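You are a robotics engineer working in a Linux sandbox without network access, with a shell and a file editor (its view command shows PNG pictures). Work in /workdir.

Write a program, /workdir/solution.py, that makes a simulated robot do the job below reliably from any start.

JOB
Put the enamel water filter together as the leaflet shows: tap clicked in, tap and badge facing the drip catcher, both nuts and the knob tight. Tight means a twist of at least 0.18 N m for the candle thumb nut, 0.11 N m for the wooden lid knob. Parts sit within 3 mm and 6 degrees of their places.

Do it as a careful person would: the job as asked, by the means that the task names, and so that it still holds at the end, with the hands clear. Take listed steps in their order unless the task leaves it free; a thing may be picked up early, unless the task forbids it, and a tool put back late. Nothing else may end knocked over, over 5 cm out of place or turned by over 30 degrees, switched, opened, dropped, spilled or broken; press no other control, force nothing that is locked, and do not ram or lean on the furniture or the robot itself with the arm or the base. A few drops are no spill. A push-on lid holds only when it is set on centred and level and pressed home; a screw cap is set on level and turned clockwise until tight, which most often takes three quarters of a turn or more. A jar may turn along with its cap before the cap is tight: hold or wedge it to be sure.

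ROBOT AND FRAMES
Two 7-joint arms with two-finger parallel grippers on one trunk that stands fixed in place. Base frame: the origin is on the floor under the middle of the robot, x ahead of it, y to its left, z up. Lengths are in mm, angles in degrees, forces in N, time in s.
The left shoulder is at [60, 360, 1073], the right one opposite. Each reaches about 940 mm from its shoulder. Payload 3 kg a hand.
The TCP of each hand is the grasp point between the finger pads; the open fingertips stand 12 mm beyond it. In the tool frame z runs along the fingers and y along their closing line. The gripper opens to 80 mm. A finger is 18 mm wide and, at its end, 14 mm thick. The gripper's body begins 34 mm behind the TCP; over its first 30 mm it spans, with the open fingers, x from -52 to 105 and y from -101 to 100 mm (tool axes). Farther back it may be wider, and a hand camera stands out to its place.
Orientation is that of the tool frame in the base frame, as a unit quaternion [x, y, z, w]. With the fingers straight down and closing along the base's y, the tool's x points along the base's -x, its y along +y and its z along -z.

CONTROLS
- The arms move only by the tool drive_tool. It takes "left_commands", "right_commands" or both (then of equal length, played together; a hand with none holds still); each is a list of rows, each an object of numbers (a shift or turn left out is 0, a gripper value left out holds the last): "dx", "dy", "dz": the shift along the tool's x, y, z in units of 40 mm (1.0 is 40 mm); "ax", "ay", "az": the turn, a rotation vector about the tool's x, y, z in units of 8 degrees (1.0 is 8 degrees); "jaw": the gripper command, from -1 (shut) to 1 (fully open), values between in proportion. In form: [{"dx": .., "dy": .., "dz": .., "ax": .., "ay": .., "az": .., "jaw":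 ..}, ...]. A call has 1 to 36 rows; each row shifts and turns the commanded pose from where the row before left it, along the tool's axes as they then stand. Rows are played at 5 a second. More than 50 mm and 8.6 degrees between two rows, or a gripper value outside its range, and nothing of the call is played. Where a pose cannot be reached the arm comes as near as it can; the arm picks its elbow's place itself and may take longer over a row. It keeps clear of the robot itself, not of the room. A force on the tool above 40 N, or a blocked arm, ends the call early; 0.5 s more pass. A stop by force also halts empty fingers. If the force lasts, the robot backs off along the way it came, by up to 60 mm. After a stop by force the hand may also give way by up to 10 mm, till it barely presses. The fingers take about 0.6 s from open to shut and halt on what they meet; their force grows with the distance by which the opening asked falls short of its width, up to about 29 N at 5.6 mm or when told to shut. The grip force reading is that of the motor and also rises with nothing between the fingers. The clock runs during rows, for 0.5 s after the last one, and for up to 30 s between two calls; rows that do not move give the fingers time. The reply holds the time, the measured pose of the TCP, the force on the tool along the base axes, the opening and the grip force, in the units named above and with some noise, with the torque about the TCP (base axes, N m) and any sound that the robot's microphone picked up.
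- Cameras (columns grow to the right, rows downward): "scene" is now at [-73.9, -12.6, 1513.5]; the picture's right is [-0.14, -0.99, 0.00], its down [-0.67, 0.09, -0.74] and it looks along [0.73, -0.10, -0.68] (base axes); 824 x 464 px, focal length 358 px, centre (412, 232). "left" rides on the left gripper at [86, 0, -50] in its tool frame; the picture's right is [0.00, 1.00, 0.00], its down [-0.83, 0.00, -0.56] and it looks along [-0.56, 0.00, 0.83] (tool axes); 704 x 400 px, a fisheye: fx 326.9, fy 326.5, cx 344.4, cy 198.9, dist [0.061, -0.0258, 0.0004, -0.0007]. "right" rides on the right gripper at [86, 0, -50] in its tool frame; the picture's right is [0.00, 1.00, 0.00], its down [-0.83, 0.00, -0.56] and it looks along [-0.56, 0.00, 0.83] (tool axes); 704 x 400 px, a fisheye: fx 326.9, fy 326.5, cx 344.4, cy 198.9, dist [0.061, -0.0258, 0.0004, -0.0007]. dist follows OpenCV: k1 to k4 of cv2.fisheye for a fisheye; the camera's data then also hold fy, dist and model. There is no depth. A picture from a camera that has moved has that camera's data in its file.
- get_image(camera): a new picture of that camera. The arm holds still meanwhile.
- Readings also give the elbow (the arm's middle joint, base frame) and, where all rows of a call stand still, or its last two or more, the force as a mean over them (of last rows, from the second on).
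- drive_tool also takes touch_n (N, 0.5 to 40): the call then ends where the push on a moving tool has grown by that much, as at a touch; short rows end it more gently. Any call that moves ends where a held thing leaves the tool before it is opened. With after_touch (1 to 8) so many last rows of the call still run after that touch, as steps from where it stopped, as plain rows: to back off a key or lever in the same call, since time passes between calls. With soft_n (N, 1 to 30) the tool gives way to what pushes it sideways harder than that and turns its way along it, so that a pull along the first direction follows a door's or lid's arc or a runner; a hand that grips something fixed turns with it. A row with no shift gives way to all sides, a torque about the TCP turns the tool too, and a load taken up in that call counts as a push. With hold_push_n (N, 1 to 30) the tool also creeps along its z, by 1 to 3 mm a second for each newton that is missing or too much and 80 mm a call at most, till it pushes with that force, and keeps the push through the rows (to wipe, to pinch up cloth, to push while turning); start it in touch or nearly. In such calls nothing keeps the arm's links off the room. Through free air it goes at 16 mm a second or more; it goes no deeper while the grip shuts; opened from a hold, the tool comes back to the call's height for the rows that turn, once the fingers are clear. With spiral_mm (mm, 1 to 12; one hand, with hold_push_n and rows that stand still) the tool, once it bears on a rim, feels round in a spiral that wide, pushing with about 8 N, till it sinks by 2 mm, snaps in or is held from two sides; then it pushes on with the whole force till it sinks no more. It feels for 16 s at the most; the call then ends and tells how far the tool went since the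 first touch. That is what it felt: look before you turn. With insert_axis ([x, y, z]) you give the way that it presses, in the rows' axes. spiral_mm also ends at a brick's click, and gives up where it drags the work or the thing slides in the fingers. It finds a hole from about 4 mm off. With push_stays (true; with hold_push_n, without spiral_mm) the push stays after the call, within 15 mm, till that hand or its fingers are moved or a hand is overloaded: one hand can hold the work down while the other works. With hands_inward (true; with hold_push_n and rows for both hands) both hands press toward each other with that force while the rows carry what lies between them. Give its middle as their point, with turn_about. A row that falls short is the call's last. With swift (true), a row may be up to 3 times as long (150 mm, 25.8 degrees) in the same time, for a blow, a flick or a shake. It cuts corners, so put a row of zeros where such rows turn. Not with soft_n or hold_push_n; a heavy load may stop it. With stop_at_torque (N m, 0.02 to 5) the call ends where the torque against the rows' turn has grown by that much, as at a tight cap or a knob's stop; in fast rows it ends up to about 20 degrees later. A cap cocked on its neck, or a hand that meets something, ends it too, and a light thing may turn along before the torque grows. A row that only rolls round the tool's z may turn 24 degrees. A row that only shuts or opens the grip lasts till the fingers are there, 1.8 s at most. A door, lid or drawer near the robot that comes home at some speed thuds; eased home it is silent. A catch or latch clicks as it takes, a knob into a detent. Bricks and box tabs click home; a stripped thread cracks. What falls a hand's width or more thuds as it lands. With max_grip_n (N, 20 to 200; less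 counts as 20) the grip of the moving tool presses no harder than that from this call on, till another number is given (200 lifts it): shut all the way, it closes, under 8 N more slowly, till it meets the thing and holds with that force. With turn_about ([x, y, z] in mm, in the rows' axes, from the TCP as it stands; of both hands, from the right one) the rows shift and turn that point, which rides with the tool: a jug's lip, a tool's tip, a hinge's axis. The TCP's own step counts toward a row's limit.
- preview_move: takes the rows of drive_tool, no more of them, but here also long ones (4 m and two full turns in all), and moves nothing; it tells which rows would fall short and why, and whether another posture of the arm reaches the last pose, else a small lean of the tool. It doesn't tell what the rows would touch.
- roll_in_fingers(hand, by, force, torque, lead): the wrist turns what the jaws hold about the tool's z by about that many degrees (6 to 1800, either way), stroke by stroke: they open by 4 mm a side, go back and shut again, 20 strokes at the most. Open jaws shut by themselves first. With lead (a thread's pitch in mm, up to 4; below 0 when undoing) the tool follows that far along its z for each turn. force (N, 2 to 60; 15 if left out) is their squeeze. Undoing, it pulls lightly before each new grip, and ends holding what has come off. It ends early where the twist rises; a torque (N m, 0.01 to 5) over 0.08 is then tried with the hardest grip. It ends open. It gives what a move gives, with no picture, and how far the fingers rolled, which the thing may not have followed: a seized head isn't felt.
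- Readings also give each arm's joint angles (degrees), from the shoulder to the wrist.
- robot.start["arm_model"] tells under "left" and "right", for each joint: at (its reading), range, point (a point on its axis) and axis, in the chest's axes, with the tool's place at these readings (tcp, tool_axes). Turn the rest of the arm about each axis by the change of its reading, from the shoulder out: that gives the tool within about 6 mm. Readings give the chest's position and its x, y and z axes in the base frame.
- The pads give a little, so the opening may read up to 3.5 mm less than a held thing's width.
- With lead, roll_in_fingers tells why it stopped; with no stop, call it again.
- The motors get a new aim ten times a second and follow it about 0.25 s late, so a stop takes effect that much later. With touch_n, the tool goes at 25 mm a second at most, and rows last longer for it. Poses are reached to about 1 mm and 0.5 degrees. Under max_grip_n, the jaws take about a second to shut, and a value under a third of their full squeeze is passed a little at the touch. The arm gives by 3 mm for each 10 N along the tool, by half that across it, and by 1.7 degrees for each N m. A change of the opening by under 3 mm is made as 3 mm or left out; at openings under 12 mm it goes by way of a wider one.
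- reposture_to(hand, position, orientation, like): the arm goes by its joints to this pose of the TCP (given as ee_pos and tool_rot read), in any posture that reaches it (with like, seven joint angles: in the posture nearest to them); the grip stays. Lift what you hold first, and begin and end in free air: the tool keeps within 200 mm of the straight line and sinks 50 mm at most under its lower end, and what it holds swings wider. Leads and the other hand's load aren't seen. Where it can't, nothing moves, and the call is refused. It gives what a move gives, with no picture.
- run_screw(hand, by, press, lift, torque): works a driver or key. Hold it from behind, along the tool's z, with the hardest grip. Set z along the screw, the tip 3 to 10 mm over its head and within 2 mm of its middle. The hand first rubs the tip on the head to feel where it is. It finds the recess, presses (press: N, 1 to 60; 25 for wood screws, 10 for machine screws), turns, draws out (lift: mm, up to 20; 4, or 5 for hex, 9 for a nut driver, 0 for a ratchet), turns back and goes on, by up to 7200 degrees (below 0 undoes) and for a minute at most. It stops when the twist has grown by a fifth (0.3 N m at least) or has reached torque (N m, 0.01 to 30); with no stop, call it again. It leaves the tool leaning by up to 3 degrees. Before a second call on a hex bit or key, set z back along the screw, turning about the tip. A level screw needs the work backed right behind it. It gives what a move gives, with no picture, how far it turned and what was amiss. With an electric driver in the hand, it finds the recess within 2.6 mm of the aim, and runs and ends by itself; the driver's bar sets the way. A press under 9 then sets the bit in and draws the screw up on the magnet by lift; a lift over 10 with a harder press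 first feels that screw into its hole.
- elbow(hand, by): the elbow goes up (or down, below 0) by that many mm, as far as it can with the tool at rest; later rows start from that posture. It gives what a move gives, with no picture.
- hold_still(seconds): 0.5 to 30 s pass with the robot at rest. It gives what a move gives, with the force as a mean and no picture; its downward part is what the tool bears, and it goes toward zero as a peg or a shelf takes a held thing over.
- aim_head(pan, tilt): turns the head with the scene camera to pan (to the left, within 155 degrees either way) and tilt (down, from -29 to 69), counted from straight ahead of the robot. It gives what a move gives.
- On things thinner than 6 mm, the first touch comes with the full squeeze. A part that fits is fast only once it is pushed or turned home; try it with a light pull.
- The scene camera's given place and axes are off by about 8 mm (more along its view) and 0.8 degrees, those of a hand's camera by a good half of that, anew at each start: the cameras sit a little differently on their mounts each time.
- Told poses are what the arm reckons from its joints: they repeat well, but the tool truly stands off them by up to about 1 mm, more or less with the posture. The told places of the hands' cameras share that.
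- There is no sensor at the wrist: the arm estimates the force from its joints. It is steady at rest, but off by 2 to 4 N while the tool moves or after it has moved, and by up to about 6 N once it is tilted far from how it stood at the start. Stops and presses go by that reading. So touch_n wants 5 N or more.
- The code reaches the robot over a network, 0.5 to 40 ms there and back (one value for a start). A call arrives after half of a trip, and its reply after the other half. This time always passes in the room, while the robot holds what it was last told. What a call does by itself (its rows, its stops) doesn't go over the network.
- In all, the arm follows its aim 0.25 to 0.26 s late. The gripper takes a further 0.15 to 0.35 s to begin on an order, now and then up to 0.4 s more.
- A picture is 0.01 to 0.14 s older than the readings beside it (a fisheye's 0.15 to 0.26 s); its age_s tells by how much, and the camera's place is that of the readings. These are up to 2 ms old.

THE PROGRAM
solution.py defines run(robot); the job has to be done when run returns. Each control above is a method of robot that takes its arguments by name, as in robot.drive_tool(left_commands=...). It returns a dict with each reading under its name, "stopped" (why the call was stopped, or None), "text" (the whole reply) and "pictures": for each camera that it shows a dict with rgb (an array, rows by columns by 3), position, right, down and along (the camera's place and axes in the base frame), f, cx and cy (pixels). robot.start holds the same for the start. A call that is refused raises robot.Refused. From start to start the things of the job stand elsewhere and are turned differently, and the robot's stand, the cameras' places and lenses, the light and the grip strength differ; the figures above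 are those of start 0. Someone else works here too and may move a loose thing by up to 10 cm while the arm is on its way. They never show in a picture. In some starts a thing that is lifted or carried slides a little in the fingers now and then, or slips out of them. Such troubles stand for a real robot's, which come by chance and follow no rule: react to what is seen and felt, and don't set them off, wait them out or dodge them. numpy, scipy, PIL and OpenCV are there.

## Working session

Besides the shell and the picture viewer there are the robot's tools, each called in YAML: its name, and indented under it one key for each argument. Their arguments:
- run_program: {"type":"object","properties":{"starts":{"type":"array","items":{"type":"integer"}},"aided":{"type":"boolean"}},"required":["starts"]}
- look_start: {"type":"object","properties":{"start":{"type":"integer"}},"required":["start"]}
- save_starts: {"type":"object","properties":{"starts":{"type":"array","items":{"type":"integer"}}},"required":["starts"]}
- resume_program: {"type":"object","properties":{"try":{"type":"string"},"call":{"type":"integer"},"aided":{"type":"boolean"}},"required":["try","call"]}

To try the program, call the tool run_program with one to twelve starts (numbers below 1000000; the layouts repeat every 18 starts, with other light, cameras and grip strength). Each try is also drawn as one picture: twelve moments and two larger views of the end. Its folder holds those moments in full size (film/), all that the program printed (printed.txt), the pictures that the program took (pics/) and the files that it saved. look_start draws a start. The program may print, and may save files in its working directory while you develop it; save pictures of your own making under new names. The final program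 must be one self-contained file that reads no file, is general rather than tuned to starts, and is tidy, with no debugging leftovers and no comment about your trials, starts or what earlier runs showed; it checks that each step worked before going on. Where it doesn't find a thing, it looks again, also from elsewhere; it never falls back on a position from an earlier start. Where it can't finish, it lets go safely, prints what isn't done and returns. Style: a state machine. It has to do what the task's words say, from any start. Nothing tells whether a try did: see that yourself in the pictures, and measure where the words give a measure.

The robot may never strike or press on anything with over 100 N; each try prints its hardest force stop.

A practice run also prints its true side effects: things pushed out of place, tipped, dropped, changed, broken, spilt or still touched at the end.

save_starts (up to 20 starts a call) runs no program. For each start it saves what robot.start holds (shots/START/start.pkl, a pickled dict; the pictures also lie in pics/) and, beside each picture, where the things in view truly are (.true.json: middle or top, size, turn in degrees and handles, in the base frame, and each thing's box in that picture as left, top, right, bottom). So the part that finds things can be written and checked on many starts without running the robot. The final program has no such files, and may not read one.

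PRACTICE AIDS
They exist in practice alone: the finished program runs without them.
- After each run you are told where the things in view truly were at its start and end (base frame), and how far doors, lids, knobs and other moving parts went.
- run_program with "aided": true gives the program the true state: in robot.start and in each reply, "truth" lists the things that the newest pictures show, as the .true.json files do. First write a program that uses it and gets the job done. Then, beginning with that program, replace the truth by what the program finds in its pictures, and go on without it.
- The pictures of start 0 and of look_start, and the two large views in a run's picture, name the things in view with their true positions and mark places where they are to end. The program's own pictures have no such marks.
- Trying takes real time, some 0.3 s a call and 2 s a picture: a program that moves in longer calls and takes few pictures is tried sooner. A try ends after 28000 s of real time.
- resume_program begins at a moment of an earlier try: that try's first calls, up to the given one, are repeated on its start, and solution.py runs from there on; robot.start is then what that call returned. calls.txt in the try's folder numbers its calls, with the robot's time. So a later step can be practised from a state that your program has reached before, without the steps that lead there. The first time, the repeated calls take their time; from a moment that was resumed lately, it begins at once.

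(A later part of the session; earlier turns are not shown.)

```bash
cd /workdir && cat src/a_geom.py src/c_parts.py
```

```text
"""Puts the enamel water filter together, in the order of its leaflet.

The hand cameras find the parts by colour and measure them by their edges. Job is the state
machine; after a setback it frees the hands, surveys the table again and goes on from there.
Lengths are in mm and angles in degrees, in the base frame unless said otherwise.
"""
import collections
import contextlib
import functools
import itertools

import cv2
import numpy as np
from scipy import ndimage
from scipy.spatial.transform import Rotation

X, Y, Z = np.eye(3)
TABLE = 730.0


class Setback(Exception):
    """A step did not work out; its text says what was seen or felt."""


class Slip(Setback):
    """The fingers have lost what they held."""


# ---------------------------------------------------------------- geometry

def unit(v):
    v = np.asarray(v, float)
    return v / np.maximum(np.linalg.norm(v, axis=-1, keepdims=True), 1e-12)


def dot(a, b):
    return np.sum(a * b, axis=-1)


def turn(axis, degrees=1.0):
    return Rotation.from_rotvec(np.asarray(axis, float) * degrees, degrees=True).as_matrix()


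def wrap(degrees):
    return (degrees + 180.0) % 360.0 - 180.0


def heading(degrees):
    a = np.radians(degrees)
    return np.stack([np.cos(a), np.sin(a), np.zeros_like(a)], axis=-1)


def azimuth(v):
    return np.degrees(np.arctan2(v[1], v[0]))


def flat(v):
    """Length of v's horizontal part."""
    return float(np.hypot(v[0], v[1]))


def at_height(p, z):
    return np.array([p[0], p[1], z], float)


class Pose:
    """A rigid frame: place p and rotation R."""

    def __init__(self, p, R=None):
        self.p = np.array(p, float)
        self.R = np.eye(3) if R is None else np.array(R, float)

    @classmethod
    def level(cls, p, yaw=0.0):
        return cls(p, turn(Z, yaw))

    def __matmul__(self, other):
        return Pose(self(other.p), self.R @ other.R)

    def __call__(self, points):
        return np.asarray(points, float) @ self.R.T + self.p

    def inverse(self):
        return Pose(-self.R.T @ self.p, self.R.T)

    def shifted(self, shift):
        return Pose(self.p + shift, self.R)

    def nudged(self, step, frame=None):
        """Shifted by step[:3] and turned by step[3:] in a frame (by default a level one at p)."""
        frame = frame or Pose(self.p)
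        return frame @ Pose(step[:3], turn(step[3:])) @ frame.inverse() @ self

    def distance_to(self, other):
        return float(np.linalg.norm(self.p - other.p))

    def angle_to(self, other):
        return np.degrees(Rotation.from_matrix(self.R.T @ other.R).magnitude())

    @property
    def yaw(self):
        return azimuth(self.R[:, 0])

    @property
    def tilt(self):
        return np.degrees(np.arccos(np.clip(self.R[2, 2], -1, 1)))



# ---------------------------------------------------------------- the parts

DOWN = np.diag([-1.0, 1.0, -1.0])
RIM_RADIUS, POT_HEIGHT, ROD_OFFSET, ROD_TOP = 83.6, 120.0, 39.0, 108.0
SEAT, FRAME = np.array([42.8, 0, 66.0]), np.array([-102.7, 0, 14.0])
STEM_HEIGHT, SOCKET_MOUTH = 34.2, 104.4
POT_WALL = (0 * Z, 83.0, 116.0)
HUNG = (1, 1, 3, 3, 2, 1)


def hand(p, yaw, lean=(0, 0, 0)):
    """A tool pose with the fingers down, then swung by |lean| degrees toward lean.

    At yaw 0 the fingers close along the base's y and the camera looks along its x.
    """
    return Pose(p, turn(np.cross(lean, Z)) @ turn(Z, yaw) @ DOWN)


def hand_angles(pose):
    """The yaw and lean of hand() for a tool pose."""
    fingers = pose.R[:, 2]
    lean = unit(at_height(fingers, 0)) * np.degrees(np.arctan2(flat(fingers), -fingers[2]))
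    return azimuth((turn(np.cross(Z, lean)) @ pose.R @ DOWN)[:, 0]), lean


def pinch(p, yaw, lean=0.0):
    """A tool pose whose fingers close along a level line."""
    return hand(p, yaw, lean * heading(yaw))


def outside(*excess):
    """Signed distance to a solid, from the excess over each of its bounds."""
    excess = np.stack(excess)
    return np.linalg.norm(np.maximum(excess, 0), axis=0) + np.minimum(excess.max(0), 0)


class Drum:
    """An upright cylinder or tube."""

    def __init__(self, radius, low, high, bore=-1e3, x=0.0, y=0.0):
        self.radius, self.low, self.high, self.bore, self.centre = radius, low, high, bore, [x, y, 0]

    def distance(self, points):
        r, z = np.linalg.norm((points - self.centre)[:, :2], axis=1), points[:, 2]
        return outside(np.maximum(r - self.radius, self.bore - r), np.maximum(self.low - z, z - self.high))

    def cloud(self):
        ring = heading(np.linspace(0, 360, 8 + int(self.radius / 4), endpoint=False)) * self.radius
        heights = np.linspace(self.low, self.high, 2 + int((self.high - self.low) / 40))
        core = Z * heights.mean() + X * max(self.bore + self.radius, 0) / 2
        return np.vstack([ring + Z * z for z in heights] + [core]) + self.centre


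class Block:
    def __init__(self, low, high):
        self.low, self.high = np.array(low, float), np.array(high, float)

    def distance(self, points):
        return outside(*np.maximum(self.low - points, points - self.high).T)

    def cloud(self):
        spans = [np.linspace(a, b, 2 + int((b - a) / 30)) for a, b in zip(self.low, self.high)]
        return np.array([*itertools.product(*spans), (self.low + self.high) / 2])


def annulus(inner, outer, centre=0.0):
    return lambda x, y: (np.hypot(x - centre, y) >= inner) & (np.hypot(x - centre, y) <= outer)


def oblong(half_x, half_y, hole=(0, 0), centre=0.0):
    return lambda x, y: ((np.abs(x - centre) <= half_x) & (np.abs(y) <= half_y)
                         & ((np.abs(x - centre) >= hole[0]) | (np.abs(y) >= hole[1])))


class Kind:
    """What all parts of one kind share. Its frame has the origin under the part's middle.

    patches (colour, height, weight, region) tell how it looks from afar, at each of yaws; shape
    holds its edges and solids its bulk. grips are tool poses on it, to which the jaws come at gape and
    where they read width. held holds the edges that show from a grip, fitted those that show in its
    place, mark those that tell its yaw there, and seat those by which the next part is aimed. play is
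    how far it may slide and swing in the fingers.
    """

    def __init__(self, name, shape, solids, patches=(), yaws=(0,), grips=(), width=0.0, gape=None,
                 held=None, fitted=None, mark=None, seat=None, play=(0.6, 0.3, 3, 1, 1, 0.3)):
        self.name, self.shape, self.solids, self.patches = name, shape, solids, patches
        self.yaws, self.grips, self.width, self.play = yaws, grips, width, play
        self.held, self.fitted, self.mark, self.seat = held or shape, fitted or shape, mark, seat or shape
        self.cloud = np.vstack([solid.cloud() for solid in solids])
        self.radius, self.height = np.linalg.norm(self.cloud[:, :2], axis=1).max(), self.cloud[:, 2].max()
        self.round = len(yaws) == 1
        self.spread = SLIDE if self.round else SLIDE_TURN
        self.gape = gape or min(width + 26, 70)

    def distance(self, pose, points):
        local = pose.inverse()(points)
        return np.min([solid.distance(local) for solid in self.solids], 0)


def round_grips(height, leans):
    return [pinch(Z * max(height, 13.5 + abs(lean) / 12), yaw, lean)
            for yaw in range(0, 360, 15) for lean in leans]


def rolling_grips(points, leans=(0, 24, -46)):
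    return [pinch(point, yaw, lean) for point in points for yaw in (0, 180) for lean in leans]


def puck_kind(name, radius, height, hole, colour, width, grip_height):
    """A small round part. Held, it may stand out against its own colour, so any edge counts then."""
    def outline(channel, count):
        shape = Shape((0 * Z, radius - 1.5, height - 1))
        shape.rim(radius, height, 1, channel, 1.3).rim(radius, 0, -1, channel, 1.3)
        return shape.ring(hole, height, -1, channel, count=count) if hole else shape

    patches = [(colour, height, 1, annulus(hole + 2, radius - 2)), (colour, height / 2, -1, annulus(25, 31))]
    return Kind(name, outline(colour, 12), [Drum(radius, 0, height)], patches, width=width, held=outline(ANY, 20),
                play=(0.4, 0.3, 3, 0, 0, 0), grips=round_grips(grip_height, (0, 20, -20, -35, -50)))


def candle_kind():
    shape = Shape((0 * Z, 21, 69)).rim(22.75, 72, 1, BLUE, 1).rim(22.75, 66, -1, BLUE, 1).rim(22.75, 0, -1, BLUE, 1)
    seat = Shape(*shape.cups).rim(22.75, 72, 1, BLUE, 1, 96).rod(Z * 73, Z * 83, 3.9, ANY, step=1)
    patches = [(BLUE, 72, 1, annulus(12, 21)), (BLUE, 69, -1, annulus(29, 35))]
    return Kind("filter candle", shape.ring(4.75, 72, -1, BLUE, count=12), [Drum(22.75, 0, 72)], patches,
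                grips=round_grips(68, (0, 20, -20, 35, -35, -50)), width=42.7, seat=seat)


def fallen_kind(upright, radius, edges, patches, grips):
    """A round part that lies on its side, with its upper end toward x."""
    half = upright.height / 2
    shape = Shape().join(edges, Pose([-half, 0, radius], turn(Y, 90)))
    solids = [Block([-half, -radius, 0], [half, radius, 2 * radius])]
    return Kind(upright.name, shape, solids, patches, range(0, 180, 10), grips, upright.width)


def fallen_puck_kind(puck, colour):
    radius, height = puck.radius, puck.height
    edges = Shape().join(puck.shape).rod(Z * 2, Z * (height - 2), radius, colour, step=2)
    patches = [(colour, radius, 1, oblong(height / 2, radius)), (colour, radius, -1, annulus(27, 33))]
    return fallen_kind(puck, radius, edges, patches, rolling_grips([[13 - height / 2, 0, 18]]))


def upturned_kind(puck):
    return Kind(puck.name, puck.shape, puck.solids, puck.patches, grips=rolling_grips([Z * 18]), width=puck.width,
                held=puck.held, play=puck.play)


def fallen_candle_kind(candle):
    out = heading(np.arange(0, 360, 10))
    edges = Shape().rim(22.75, 72, 1, BLUE, 1).rim(22.75, 0, -1, BLUE, 1).rod(Z * 9, Z * 63, 21.7, LIGHT)
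    edges.loop(out * 22.5 + Z * 66, out, BLUE).loop(out[::-1] * 22.5 + Z * 6, out[::-1], BLUE)
    patches = [(BLUE, 32, 1.5, oblong(39, 18, (28, 30))), (BLUE, 32, -1.5, oblong(20, 20))]
    grips = rolling_grips([[22, 0, 21], [-22, 0, 21]], (0, 30, -40, -48, -56))
    return fallen_kind(candle, 21.2, edges, patches, grips)


def pot_kind(name, foot, mark, extras, tips=Shape()):
    wall = (Z * (foot + 1), 84.3, 114 - foot)
    shape = Shape(wall).ring(83.65, 118.15, 1, DARK, 1.87, 60).ring(83.65, 118.15, -1, DARK, 1.87, 60)
    held = Shape(POT_WALL).join(shape).rod(Z * 20, Z * 85, 84.7, TEAL, step=8).rim(84.5, foot, -1, TEAL, count=150)
    patches = [(DARK, 118, 1.3, annulus(81.5, 85.8)), (DARK, 118, -1, annulus(66, 76))]
    grips = [pinch(heading(side) * RIM_RADIUS + Z * height, side + way, lean)
             for side in range(0, 360, 15) for way in (90, -90)
             for lean, height in ((0, 100), (15, 102), (-15, 102), (30, 109), (-30, 109))]
    solids = [Drum(85.5, 0, POT_HEIGHT, 80), Drum(50, 0, 14)] + extras
    return Kind(name, shape, solids, patches, grips=grips, width=3.8, mark=mark, held=held.join(tips),
                seat=Shape(wall).join(shape).join(tips), play=HUNG)


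def tank_kind():
    socket = Shape().ring(12.9, SOCKET_MOUTH, 1, ANY, count=24).ring(8.8, SOCKET_MOUTH, -1, ANY, count=24)
    socket.rod(Z * 89, Z * 103, 12.9, ANY, step=2)
    mark = Shape(POT_WALL).join(socket, Pose(Z * STEM_HEIGHT, turn(Y, -90)))
    return pot_kind("tank", 1.8, mark, [Block([-SOCKET_MOUTH, -13, 21], [-85, 13, 47])])


def badge_shape():
    around = np.radians(np.arange(0, 360, 9))
    out = heading(180 + 15.8 * np.cos(around))
    return Shape(POT_WALL).loop(out * 85.4 + np.outer(67.7 + 11.3 * np.sin(around), Z), out, PALE)


def chamber_kind():
    rods = Shape()
    for y in (ROD_OFFSET, -ROD_OFFSET):
        rods.rod([0, y, 60], [0, y, ROD_TOP - 1], 3.9, ANY, step=4)
    solids = [Drum(4, 0, ROD_TOP, y=y) for y in (ROD_OFFSET, -ROD_OFFSET)]
    return pot_kind("top chamber", 11, badge_shape().join(rods), solids, rods)


def lid_kind():
    shape = Shape((Z * 9, 84, 3)).ring(85.2, 10, 1, TEAL, count=90)
    patches = [(TEAL, 14, 1.1, annulus(30, 80)), (TEAL, 10, -1, annulus(95, 105))]
    solids = [Drum(87, 0, 14), Drum(55, 0, 23), Drum(12, 0, 39), Drum(4, 0, 51)]
    return Kind("lid", shape, solids, patches, width=23.5, play=HUNG,
                grips=round_grips(40, (0, 10, 20, -10, -20, -30, -45)))


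def stand_kind():
    shape = Shape((at_height(SEAT, 55), 95, 16))
    shape.box([-142.5, -100.3, 0], [142.5, 100.3, 14.5], WOOD, 5, step=8, skip=[(0, 1)])
    seat = Shape().rim(97.2, 73.8, 1, WOOD, 1.4, 64).ring(90.5, 73.8, -1, LIGHT, count=48)
    shape.join(seat, Pose(at_height(SEAT, 0)))
    solids = [Block([-142.5, -100, 0], [142.5, 100, 14]), Drum(97.3, 54, 74, 87, x=SEAT[0]),
              Drum(88, 14, 66, x=SEAT[0])]
    for side in (1, -1):
        y, (front, back) = side * 46.8, FRAME[0] + np.array([-26.5, 26.5])
        shape.mark([front, y, 20.5], [back, y, 20.5], Z, -side * Y, LIGHT, step=6)
        for x, inward in ((front, X), (back, -X)):
            shape.mark([x, y, 20.5], [x, side * 15, 20.5], Z, inward, LIGHT, step=6)
    patches = [(WOOD, 14, 0.5, oblong(138, 96)), (WOOD, 72, 0.6, annulus(0, 93, SEAT[0])),
               (WOOD, 7, -1.2, oblong(82, 124, (66, 108), -85))]
    grips = [pinch([-114, 0, 27.5], yaw) for yaw in (0, 180)]
    return Kind("stand", shape, solids, patches, range(-40, 41, 8), grips, 26)


def catcher_kind():
    def outline(channel):
        shape = Shape(*[(Y * y + Z, 23, 20) for y in (-21, 0, 21)])
        corners = np.array([[21, 41, 22], [-21, 41, 22], [-21, -41, 22], [21, -41, 22]])
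        for a, b, outward in zip(corners, np.roll(corners, -1, 0), (Y, -X, -Y, X)):
            shape.mark(a, b, Z, outward, LIGHT, step=5)
        return shape.box([-24.8, -44.8, 0], [24.8, 44.8, 21.8], channel, 2.8)

    patches = [(DARK, 11, 1.2, oblong(28, 48)), (DARK, 11, -1.2, oblong(46, 66, (37, 57)))]
    grips = [pinch([0, y, 25], yaw, lean) for y in (30, 0, -30) for yaw in (90, -90) for lean in (0, 20, -20, -35)]
    return Kind("drip catcher", outline(DARK), [Block([-25, -45, 0], [25, 45, 22])], patches, range(0, 180, 15),
                grips=grips, width=49.2, gape=60, fitted=outline(OFF_WOOD))


def tap_kind():
    """The tap's origin lies where the table is under it as it lies on its rest, stem along x."""
    stem = Shape().rod(Z * 13, Z * 26, 6.8, ANY, step=2).rim(6.8, 27.7, 1, ANY, 2, count=16)
    shape = Shape(([-20.5, 0, 45], 5.5, 29), ([-19.5, 0, 26], 9.5, 17), ([0, 0, 26], 9.5, 17))
    shape.box([-30, -11.3, 25], [11.3, 11.3, 44.4], ANY, 1.5, step=3, skip=[(2, 0)])
    shape.mark([-30, -8, 28], [-30, 8, 28], -X, -Z, ANY, step=2)
    shape.box([-24.5, -5.7, 49], [-16.4, 5.7, 75.1], DARK, 3.2, step=1.5, skip=[(2, 0)])
    shape.join(stem, Pose(Z * STEM_HEIGHT, turn(Y, 90)))
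    flanks = Shape()
    for side in (1, -1):
        flanks.mark([-29, side * 11.3, 43], [-2, side * 11.3, 43], Z, side * Y, OFF_WOOD, step=1)
    patches = [(WOOD, 10, 1.0, oblong(24, 22, centre=-9)), (WOOD, 10, -1, annulus(50, 58, -9)),
               (DARK, 66, 0.5, annulus(0, 5, -20.5))]
    solids = [Block([-30, -12, 9], [11, 12, 45]), Block([-25, -6, 45], [-16, 6, 75]),
              Block([11, -7, 27], [28, 7, 41])]
    return Kind("tap", shape, solids, patches, range(0, 360, 15), width=23.8, mark=flanks,
                grips=[pinch([-13, 0, 43.5], 0, lean) for lean in (20, 25, 30)])


def open_pads():
    """The edges of the black finger pads, in the frame of a fully open hand."""
    shape = Shape()
    for side in (np.array([1, 1, 1]), np.array([1, -1, 1])):
        for a, b, face, outward in (([8.7, 49.5, -4.1], [8.7, 49.4, 7.9], X, Y),
                                    ([-7.3, 48.55, -5.65], [6.7, 48.55, -5.65], -Z, Y),
                                    ([8.7, 42, 9.45], [8.7, 48, 9.45], X, Z),
                                    ([-9.3, 42, -5.5], [-9.3, 47, -5.5], -Z, -X)):
            shape.mark(side * a, side * b, face, side * outward, DARK, step=2)
    return shape


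PADS, BADGE, KNOB_HOLE = open_pads(), badge_shape(), Shape().ring(4.2, 22, -1, LIGHT, count=24)
STAND, CATCHER, TANK, TAP = stand_kind(), catcher_kind(), tank_kind(), tap_kind()
CHAMBER, CANDLE, LID = chamber_kind(), candle_kind(), lid_kind()
SEAL = puck_kind("candle seal", 16, 10, 4.5, RED, 28.6, 13.5)
NUT = puck_kind("thumb nut", 15, 14, 4.15, BLUE, 28.7, 16)
KNOB = puck_kind("lid knob", 15.8, 22, 0, WOOD, 31, 17)
FALLEN_CANDLE = fallen_candle_kind(CANDLE)
FALLEN_NUT, FALLEN_KNOB = fallen_puck_kind(NUT, BLUE), fallen_puck_kind(KNOB, WOOD)
UPTURNED_NUT, UPTURNED_KNOB = upturned_kind(NUT), upturned_kind(KNOB)
# What a fallen part becomes in a quarter turn, and by how many degrees the hand has to roll it for that.
RIGHTED = {FALLEN_CANDLE: (CANDLE, 90), FALLEN_NUT: (NUT, 70), FALLEN_KNOB: (KNOB, 70),
           UPTURNED_NUT: (FALLEN_NUT, 70), UPTURNED_KNOB: (FALLEN_KNOB, 70)}
POTS = (TANK, CHAMBER)
MARK_SPOTS = {TANK: [[-x, y, STEM_HEIGHT + 12] for x in range(90, 103, 3) for y in (-6, 0, 6)],
              CHAMBER: [[-85, y, z] for y in range(-10, 11, 5) for z in (63, 68, 73)]}
REST = Kind("tap rest", Shape(), [Block([-33, -22, 0], [15, 22, 24])])


class Part:
    """One part: where it is, where it last stood on the table, and its place on the part that takes it.

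    Once it is placed, it follows that part.
    """

    def __init__(self, kind, base=None, place=None):
        self.kind, self.base, self.place = kind, base, place
        self.postures = [kind, *(fallen for fallen in RIGHTED if RIGHTED[fallen][0] is kind)]
        self.placed, self._pose, self.source = False, None, None

    @property
    def pose(self):
        return self.base.pose @ self._pose if self.placed else self._pose

    @pose.setter
    def pose(self, pose):
        self._pose = self.base.pose.inverse() @ pose if self.placed else pose

    def set(self, pose, placed):
        self.placed = placed
        self.pose = pose

    def land(self):
        """Takes it that the part has come straight down: into its place if it was over that."""
        floor = self.goal.p[2] if flat(self.goal.p - self.pose.p) < 15 else TABLE
        self.set(Pose.level(at_height(self.pose.p, floor), self.pose.yaw), False)

    def stands_on(self, other):
        return self.placed and (self.base is other or self.base.stands_on(other))

    @property
    def on_table(self):
        return self.pose.p[2] < TABLE + 3

    @property
    def goal(self):
        return self.base.pose @ self.place

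    def distance(self, points):
        return self.kind.distance(self.pose, points)

    def gap(self, kind, pose):
        """The least distance to a part of that kind at that pose."""
        apart = flat(pose.p - self.pose.p) - kind.radius - self.kind.radius
        if apart > 80:
            return apart
        return min(self.distance(pose(kind.cloud)).min(), kind.distance(pose, self.pose(self.kind.cloud)).min())


def pair_off(twins):
    """Two parts of a kind, left place first. If both lie loose, the left one gets that place."""
    left, right = twins
    if all(part.on_table for part in twins) and left.pose.p[1] < right.pose.p[1]:
        left.pose, right.pose = right.pose, left.pose
    return twins
```

```bash
cd /workdir && cat src/g_work.py src/e_arm.py
```

```text
# ---------------------------------------------------------------- handling

SURVEY = (((580, 500, 1090), 0), ((700, 480, 980), -70), ((700, 120, 980), 70), ((600, 200, 1090), 0))


class Worker:
    """Looks, fetches and sets down; raises Setback where something does not work out."""

    def __init__(self, robot):
        self.arms = [Arm(robot, "left"), Arm(robot, "right")]
        self.scene = Scene()
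        self.planner = Planner(self.scene, self.arms)
        self.busy = None

    def other(self, arm):
        return self.arms[arm is self.arms[0]]

    def go(self, arm, *targets, **options):
        arrived = arm.move(*targets, **options)
        self.check_load(arm)
        if not arrived:
            raise Setback(f"the {arm.side} hand stopped on its way: {arm.stopped or 'it fell short'}")

    def check_load(self, arm):
        part = arm.load
        if part:
            part.pose = arm.pose @ arm.hold
            if not arm.grips(part.kind):
                part.land()
                arm.load = None
                raise Slip(f"the {part.kind.name} is no longer in the fingers")

    def travel(self, arm, target):
        """Takes the hand to a pose round whatever is in the way; an idle other hand parks first."""
        other = self.other(arm)
        if target is not arm.home and not other.load and not other.way_out:
            self.park(other)
        way = self.planner.route(arm, target)
        if not way:
            raise Setback(f"there is no free way for the {arm.side} hand")
        arm.way_out = None
        for stage in (way[:-1], way[-1:]) if dives(way) else (way,):
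            self.go(arm, *stage, speed=CARRY if arm.load else FAST)
            arm.aim, self.busy = arm.pose, arm
            if stage[-1] is not target or not arm.load:
                arm.unwind()

    def park(self, arm):
        if arm.aim.distance_to(arm.home) > 20:
            self.travel(arm, arm.home)

    def look(self, arm):
        view = arm.look()
        self.check_load(arm)
        self.scene.notice(view, *(each.load for each in self.arms))
        return view

    def survey(self, shift):
        """Pictures of the whole table by both hands, from poses moved by shift."""
        views = []
        for arm in self.arms:
            arm.jaws(80)
            for (x, y, z), yaw in SURVEY:
                pose = hand(np.array([x, y * arm.sign, z]) + shift, yaw * arm.sign)
                if self.planner.effort(arm, pose, 0, 80, ()) < 3:
                    self.travel(arm, pose)
                    views.append(arm.look())
            if not self.scene.known():
                views[-1].balance()
        return views

    def view_filter(self, top, back=110.0, rise=90.0, arm=None, yaw=0.0, leans=(0, 10, 20)):
        """A picture of the filter from in front of its top part and above it."""
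        arm, stand = arm or self.busy, self.scene.stand.pose
        point = at_height(stand(SEAT) - back * heading(stand.yaw + yaw), top.pose.p[2] + top.kind.height + rise)
        poses = [pinch(point, stand.yaw + yaw, lean) for lean in leans]
        self.travel(arm, min(poses, key=lambda pose: round(arm.strain(pose), 0)))
        return self.look(arm)

    def measure_filter(self):
        """Measures how the stand and the pots on it sit and face; tells whether all of that showed."""
        scene = self.scene
        tank, chamber = scene.tank, scene.chamber
        top = max((part for part in scene.parts if part.placed), key=lambda part: part.pose.p[2] + part.kind.height)
        marks = [(tank, scene.tap, TAP.mark) if scene.tap.placed else (tank, tank, TANK.mark)]
        if chamber.placed:
            marks.append((chamber, chamber, BADGE))
        upper = marks[-1][0]
        self.busy.jaws(80)
        above = self.view_filter(top, 110, 60)
        for yaw in (0, 20, -20):
            front = self.view_filter(upper, 192, 16, yaw=yaw, leans=[20])
            shown = scene.follow(scene.stand, [above, front])
            if not scene.lid.placed:
                scene.follow(upper, [above, front])
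            for pot, part, shape in marks:
                shown &= scene.follow_turn(pot, part, shape, [front])
            if shown:
                return True
        return False

    def locate(self, part, arm):
        """Measures a part from where the hand is, else from higher up."""
        for _ in range(3):
            views = [self.look(arm)]
            if self.scene.follow(part, views) or (not part.placed and self.scene.search(part, views, 130)):
                if part.kind is KNOB and fit(KNOB_HOLE, part.pose, views, (1, 1, 0, 0, 0, 0), (4, 2)).support > 0.5:
                    part.kind = UPTURNED_KNOB
                    raise Setback("the lid knob is upside down")
                return
            self.travel(arm, arm.aim.shifted(Z * 70))
        raise Setback(f"the {part.kind.name} is not where it was seen last")

    def reach_for(self, part, plan):
        """Brings the open fingers to the plan's grip; tells whether things still lie as the plan needs."""
        arm, planned = plan.arm, part.pose
        arm.jaws(part.kind.gape)
        self.travel(arm, (planned @ plan.grip).shifted(Z * HOVER))
        self.locate(part, arm)
        grip = part.pose @ plan.grip
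        if (part.pose.distance_to(planned) > 10 or part.pose.angle_to(planned) > 8
                or self.planner.gaps(arm, [grip], part.kind.gape, self.scene.under(part))[0] < -1):
            return False
        arm.way_out = grip.shifted(Z * HOVER)
        self.go(arm, arm.way_out, speed=SLOW)
        down = arm.move(grip, speed=CREEP, touch_n=10) or arm.pose.p[2] < grip.p[2] + 3
        if down and part.on_table and part.kind is not TAP:
            found = self.scene.sight(part, [self.look(arm)], part.kind.held if part.kind in POTS else None)
            if found.good and (found.support > 0.85 or found.pose.distance_to(part.pose) < 3):
                part.pose = Pose.level(at_height(found.pose.p, TABLE), found.pose.yaw)
            down = grip.distance_to(part.pose @ plan.grip) < 6
        if down:
            arm.settle(part.pose @ plan.grip)
        else:
            self.back_off(arm)
        return down

    def lift(self, part, plan):
        """Shuts the fingers on a part and lifts it; a pot that slides far down in them is set back."""
        arm, origin, placed = plan.arm, part.pose, part.placed
        arm.jaws(0)
        if not arm.grips(part.kind):
            arm.jaws(part.kind.gape)
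            raise Setback(f"the fingers did not close on the {part.kind.name}")
        if part.on_table:
            part.source = origin
        part.set(origin, False)
        hold, down = arm.pose.inverse() @ origin, arm.aim
        arm.hold = arm.first_hold = hold.shifted(-Y * hold(plan.grip.p)[1])
        arm.load = part
        self.go(arm, down.shifted(Z * 35), speed=SLOW)
        if part.kind not in POTS:
            return True
        if self.check_hold(arm, self.look(arm)) and np.linalg.norm(arm.hold(plan.grip.p)) < 10:
            return True
        print(f"the {part.kind.name} has slid in the fingers and is taken anew")
        self.lower(arm, down, 0)
        self.let_go(arm, part, origin, placed)
        self.back_off(arm)
        return False

    def fetch(self, part, choose):
        """Picks the part up by the Plan that choose() gives, and gives that plan; None without one."""
        for _ in range(5):
            plan = choose()
            if not plan:
                return None
            if self.reach_for(part, plan) and self.lift(part, plan):
                return plan
        raise Setback(f"the fingers got no hold of the {part.kind.name}")

    def check_hold(self, arm, view):
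        """Measures how the load sits in the fingers, slid or not; tells whether it showed there."""
        part = arm.load
        frame, screens = hand(arm.pose.p, hand_angles(arm.pose)[0]), self.scene.screens(part)
        slides = {}
        for slide in range(0, 28 if part.kind in POTS else 12, 4):
            if slide < 12 or not any(found.good for found in slides):
                start = (arm.pose @ arm.first_hold).shifted(-Z * slide)
                for reaches in ((14, 7, 3, 2), (5, 3, 2)):
                    slides[fit(part.kind.held, start, [view], part.kind.play, reaches, screens, frame)] = slide
        found = max(slides, key=lambda each: each.merit - slides[each] / 4)
        if found.support > 0.5 and found.hits >= 12:
            arm.hold, part.pose = arm.pose.inverse() @ found.pose, found.pose
        return found.support > 0.35 or found.expected < 30

    def align(self, arm, base, place, height):
        """Brings the load to height over its place on base, by what one picture shows of both.

        Gives the tool's pose with the load in that place.
        """
        for _ in range(4):
            view = self.look(arm)
            if not self.check_hold(arm, view):
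                raise Setback(f"the {arm.load.kind.name} has shifted in the fingers")
            spread = (3, 3, 1.5, 0, 0, 2 if base.kind in (STAND, CHAMBER) else 0)
            found = self.scene.sight(base, [view], base.kind.seat, spread)
            if found.expected >= 40 and found.support < 0.3:
                raise Setback(f"the {base.kind.name} is not where it was seen last")
            target = (found.pose if found.good else base.pose) @ place @ arm.hold.inverse()
            if found.good:
                base.pose = Pose(at_height(found.pose.p, base.pose.p[2]), found.pose.R)
            above = target.shifted(Z * height)
            if flat(above.p - arm.pose.p) < 0.6 and abs(above.p[2] - arm.pose.p[2]) < 3:
                break
            arm.settle(above)
        return target

    def lower(self, arm, target, beyond):
        """Feels its way down; gives how far above the target the hand has stopped."""
        arm.move(target.shifted(-Z * beyond), speed=FEEL, touch_n=9)
        self.check_load(arm)
        return arm.pose.p[2] - target.p[2]

    def let_go(self, arm, part, pose, placed):
        part.set(pose, placed)
        arm.load = None
        arm.jaws(max(part.kind.width + 12, 26))

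    def back_off(self, arm):
        self.go(arm, arm.way_out, speed=SLOW)
        arm.way_out = None

    def put_on_table(self, arm, goal, anyhow=False):
        """Sets the load down at a goal; with anyhow, also where it meets something on the way down."""
        part, target = arm.load, goal @ arm.hold.inverse()
        self.travel(arm, target.shifted(Z * 35))
        doubt = 12 if part.kind is TAP or self.check_hold(arm, self.look(arm)) else 22
        target = goal @ arm.hold.inverse()
        arm.way_out = target.shifted(Z * HOVER)
        free = arm.move(target.shifted(Z * (doubt + 7)), speed=CREEP, touch_n=10)
        if not (free and self.lower(arm, target, 5) < doubt or anyhow):
            raise Setback(f"the {part.kind.name} has met something on its way down")
        self.let_go(arm, part, goal, False)
        part.land()
        self.back_off(arm)
        self.locate(part, arm)

    def relay(self, part, target, useful=lambda pose: True, grips=None):
        """Moves a part to a useful spot off the stand's way to target; tells whether there was a way."""
        def choose():
            for count in (4, 50):
                goals = [goal for goal in self.planner.spots(part, target, self.arms, count) if useful(goal[1])]
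                if plan := self.planner.transfer(part, goals, TABLE + 35, grips):
                    return plan

        plan = self.fetch(part, choose)
        if plan:
            self.put_on_table(plan.arm, plan.goal)
        return bool(plan)

    def bring(self, part, places, hover, grips=None):
        """Carries a part to hover mm over its base's origin, above one of the places (cost, pose).

        A part that no hand can take there at once is first put where one can, or has a
        neighbour moved away. Gives the arm and the place.
        """
        base, scene, kind = part.base, self.scene, part.kind

        def choose(start=None):
            goals = [(cost, base.pose @ place) for cost, place in places]
            return self.planner.transfer(part, goals, base.pose.p[2] + hover, grips, start=start)

        @functools.cache
        def leads_on(x, y, yaw):
            return bool(choose(Pose.level([x, y, TABLE], yaw)))

        def useful(pose):
            return leads_on(*pose.p[:2], 0 if kind.round else round(pose.yaw) % 180)

        for _ in range(4):
            plan = self.fetch(part, choose)
            if plan:
                above = Pose(at_height(plan.goal.p, base.pose.p[2] + hover), plan.goal.R)
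                self.travel(plan.arm, above @ plan.arm.hold.inverse())
                plan.arm.way_out = plan.arm.aim
                return plan.arm, base.pose.inverse() @ plan.goal
            if kind is TAP or not self.relay(part, scene.stand.pose, useful):
                others = scene.known(part, scene.stand, scene.tap, scene.rest)
                gaps = {each: each.gap(kind, part.pose) for each in others if not each.placed}
                if not any(self.relay(each, scene.stand.pose, lambda pose: part.gap(each.kind, pose) > 100)
                           for each in sorted(gaps, key=gaps.get) if gaps[each] < 100):
                    break
        raise Setback(f"no hand can take the {kind.name} to its place")

    def leave(self, arm):
        """Lowers the load straight down till it bears on something, and lets go of it there."""
        part = arm.load
        arm.move(arm.aim.shifted(Z * (TABLE - 5 - part.pose.p[2])), speed=CREEP, touch_n=9)
        self.let_go(arm, part, arm.pose @ arm.hold, False)
        part.land()
        arm.way_out = arm.aim.shifted(Z * 45)
        self.back_off(arm)

    def discard(self, arm):
        """Puts what the hand holds back where it came from, else on a free spot, else straight down."""
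        part, grip = arm.load, arm.hold.inverse()
        goals = [] if part.kind is TAP else self.planner.spots(part, self.scene.stand.pose, [arm])
        if all(other.gap(part.kind, part.source) > 3 for other in self.scene.known(part, self.scene.rest)):
            goals += [(0, pose) for pose in (spins(part.source) if part.kind.round else [part.source])]
        costs = [cost + self.planner.effort(arm, goal @ grip, HOVER, part.kind.gape, (part, self.scene.rest))
                 for cost, goal in goals]
        if min(costs, default=np.inf) < np.inf:
            self.put_on_table(arm, goals[np.argmin(costs)][1], True)
        else:
            self.leave(arm)


# ---------------------------------------------------------------- arms

FAST, CARRY, SLOW, CREEP, FEEL = 230.0, 120.0, 50.0, 15.0, 5.0
MAX_ROLL = 155.0
GIVE = 0.6

# The gripper as spheres (x, y, z, radius) in the tool frame; a finger's y counts from its pad.
FINGER = np.array([[x, y, z, r] for x in (-2.5, 2.5) for y, z, r in ((7, 5, 7), (9, -7, 8.5))] + [[0, 16, -21, 13]])
PALM = np.array([[x, y, -47, 13] for x in (-13, 0, 13) for y in range(-88, 89, 16)]
                + [[0, y, z, 28] for y in (-76, -38, 0, 38, 76) for z in (-70, -98)]
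                + [[-38, 0, -54, 18], [-38, 0, -76, 18], [50, 0, -86, 14], [88, 0, -54, 18], [90, 0, -72, 20]]
                + [[0, -60, -133, 34], [0, 0, -130, 48], [0, 0, -170, 50], [0, 0, -215, 58]])
# The forearm as spheres (share of the way from wrist to elbow, offset to the left, radius).
FOREARM = np.array([[0, 0, 60], [0, 75, 60], [0.2, 75, 55], [0.2, 10, 45], [0.4, 50, 60], [0.6, 10, 68], [0.8, 0, 68]])


class Arm:
    """One arm: its readings, its reach and bulk, what it holds, and its moves in base coordinates."""

    def __init__(self, robot, side):
        self.robot, self.side, self.sign = robot, side, 1 if side == "left" else -1
        self.shoulder = np.array([60.0, 360.0 * self.sign, 1073.0])
        self.home = hand([580, 500 * self.sign, 1090], 0)
        self.lens, self.sounds = Lens(), ""
        self.load = self.hold = self.first_hold = self.way_out = None
        self.read(robot.start)
        self.aim = self.pose

    def read(self, reply):
        def value(name):
            return np.array(reply[f"{self.side}_{name}"], float)
        self.pose = Pose(value("ee_pos"), Rotation.from_quat(value("tool_rot")).as_matrix())
        self.opening, self.force, self.torque = float(value("opening")), value("ft_force"), value("ft_torque")
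        self.joints, self.stopped = value("joint angles"), reply["stopped"]
        self.sounds += "".join(line for line in reply["text"].splitlines() if line.startswith("heard"))

    def mid_yaw(self, point):
        """The hand's yaw at that point with the wrist's last joint in the middle of its range."""
        return azimuth(point - self.shoulder) - 45 * self.sign

    def roll(self, pose):
        return wrap(hand_angles(pose)[0] - self.mid_yaw(pose.p))

    def limb(self, pose):
        """The arm at a pose with its elbow up.

        Gives the distance from the shoulder to the wrist (the straight arm spans 719 mm), the way
        from the wrist to the elbow and roughly the angle at the wrist, which may flip over near 10 degrees.
        """
        fingers = pose.R[:, 2]
        back = self.shoulder - pose.p + 207 * fingers
        offset = unit(back - (back @ fingers) * fingers)
        back -= 88 * offset
        stretch = float(np.linalg.norm(back))
        back, span = back / stretch, min(stretch, 718)
        along = (span ** 2 + 393 ** 2 - 326 ** 2) / (2 * span)
        forearm = along * back + np.sqrt(max(393 ** 2 - along ** 2, 0)) * unit(Z - back[2] * back)
        return stretch, forearm, np.degrees(np.arctan2(forearm @ offset, -forearm @ fingers))

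    def strain(self, pose, reserve=0.0):
        """How near a pose is to the ends of the arm's range, less a reserve: 0 well within, inf beyond."""
        stretch, _, bend = self.limb(pose)
        if not 336 + reserve < stretch < 708 - reserve or bend < reserve - 10:
            return np.inf
        roll = abs(self.roll(pose))
        if roll > MAX_ROLL - reserve:
            return np.inf
        excess = np.maximum([stretch - 670, 450 - stretch, roll - 110, 22 - bend], 0)
        return float(np.sum(excess / [15, 30, 30, 4]))

    def body(self, pose, opening, since=None):
        """Spheres that fill the fingers, the hand and the forearm at a pose.

        They leave the elbow room to wander aside, the more the farther the hand has turned since a pose.
        """
        finger = FINGER + [0, opening / 2, 0, 0]
        spheres = np.vstack([finger, finger * [1, -1, 1, 1], PALM])
        fingers, forearm = pose.R[:, 2], self.limb(pose)[1]
        left = unit(np.cross(fingers, forearm))
        limb = 88 * np.cross(left, fingers) - 207 * fingers + FOREARM[:, :2] @ [forearm, left]
        since = since or pose
        across = wrap(self.mid_yaw(pose.p) - self.mid_yaw(since.p))
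        swing = turn(fingers, min(6 + abs(across) + abs(self.roll(pose) - self.roll(since)) / 3, 30))
        return np.vstack([np.c_[pose(spheres[:, :3]), spheres[:, 3]],
                          *(np.c_[pose.p + each, FOREARM[:, 2]] for each in (limb, limb @ swing, limb @ swing.T))])

    def between(self, start, end, step, swing):
        """Poses on the straight way to end, at most step mm and swing degrees apart.

        The hand turns the way round that keeps the wrist within its range.
        """
        (_, lean0), (_, lean1) = hand_angles(start), hand_angles(end)
        yaw0, yaw1 = (self.mid_yaw(pose.p) + self.roll(pose) for pose in (start, end))
        angle = np.hypot(yaw1 - yaw0, np.linalg.norm(lean1 - lean0))
        count = int(max(start.distance_to(end) / step, angle / swing)) + 1
        return [hand(start.p + s * (end.p - start.p), yaw0 + s * (yaw1 - yaw0), lean0 + s * (lean1 - lean0))
                for s in np.arange(1, count + 1) / count]

    def play(self, rows, **options):
        """Plays rows; tells whether they ran to their end."""
        for k in range(0, len(rows), 36):
            self.read(self.robot.drive_tool(**{f"{self.side}_commands": rows[k:k + 36]}, **options))
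            if self.stopped:
                self.aim = self.pose
                return False
        return True

    def move(self, *targets, speed=FAST, **options):
        """Goes straight from target to target; tells whether it got to the last.

        Rows count in tenths of a mm, so each one makes up for the rounding of the one before.
        """
        rows, last = [], self.aim
        for target in targets:
            for pose in self.between(last, target, speed / 5, np.clip(speed / 20, 1, 8)):
                step = last.inverse() @ pose
                shift, spin = step.p.round(1), Rotation.from_matrix(step.R).as_rotvec(degrees=True)
                rows.append(dict(zip(("dx", "dy", "dz", "ax", "ay", "az"), np.r_[shift / 40, spin / 8].tolist())))
                last = Pose(last(shift), pose.R)
            rows.append({})
        if self.play(rows, **options):
            self.aim = last
            if self.pose.distance_to(last) < 12 and self.pose.angle_to(last) < 5:
                return True
            self.aim = self.pose
        return False

    def settle(self, target):
        """Goes to a target close by and takes out what is left between it and the measured pose."""
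        self.move(target, speed=SLOW)
        for _ in range(3):
            if self.stopped or self.pose.distance_to(target) < 0.35:
                break
            self.aim = Pose(target.p - 0.7 * (target.p - self.pose.p), self.pose.R)
            self.move(target, speed=SLOW)

    def press(self, rows, force, **options):
        """Plays rows while the tool pushes with that force, for which its aim stays ahead of it."""
        through = self.play(rows, hold_push_n=force, **options)
        if through:
            self.aim = self.pose @ Pose(Z * GIVE * force)
        return through

    def jaws(self, opening):
        self.play([{"jaw": float(np.clip(opening / 40 - 1, -1, 1))}, {}, {}])

    def grips(self, kind):
        return self.opening > 1.5 and abs(self.opening - kind.width) < 4

    def rest(self):
        self.read(self.robot.hold_still(seconds=0.5))

    def unwind(self):
        """Brings the elbow back over the arm, where body() takes it to be, if it has wandered to a side."""
        pitch, swing = np.radians(self.joints[1:3])
        if abs(np.sin(pitch) * np.sin(swing)) > 0.06:
            like = self.joints + 1.3 * self.joints[2] * np.array([np.cos(pitch), 0, -1, 0, 0, 0, 0])
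            orientation = Rotation.from_matrix(self.aim.R).as_quat().tolist()
            with contextlib.suppress(self.robot.Refused):
                self.read(self.robot.reposture_to(hand=self.side, position=self.aim.p.tolist(),
                                                  orientation=orientation, like=like.tolist()))
            self.aim = self.pose

    def look(self):
        self.rest()
        picture = self.robot.get_image(camera=self.side)["pictures"][self.side]
        return View(picture, self.lens, self.pose, self.opening)
```

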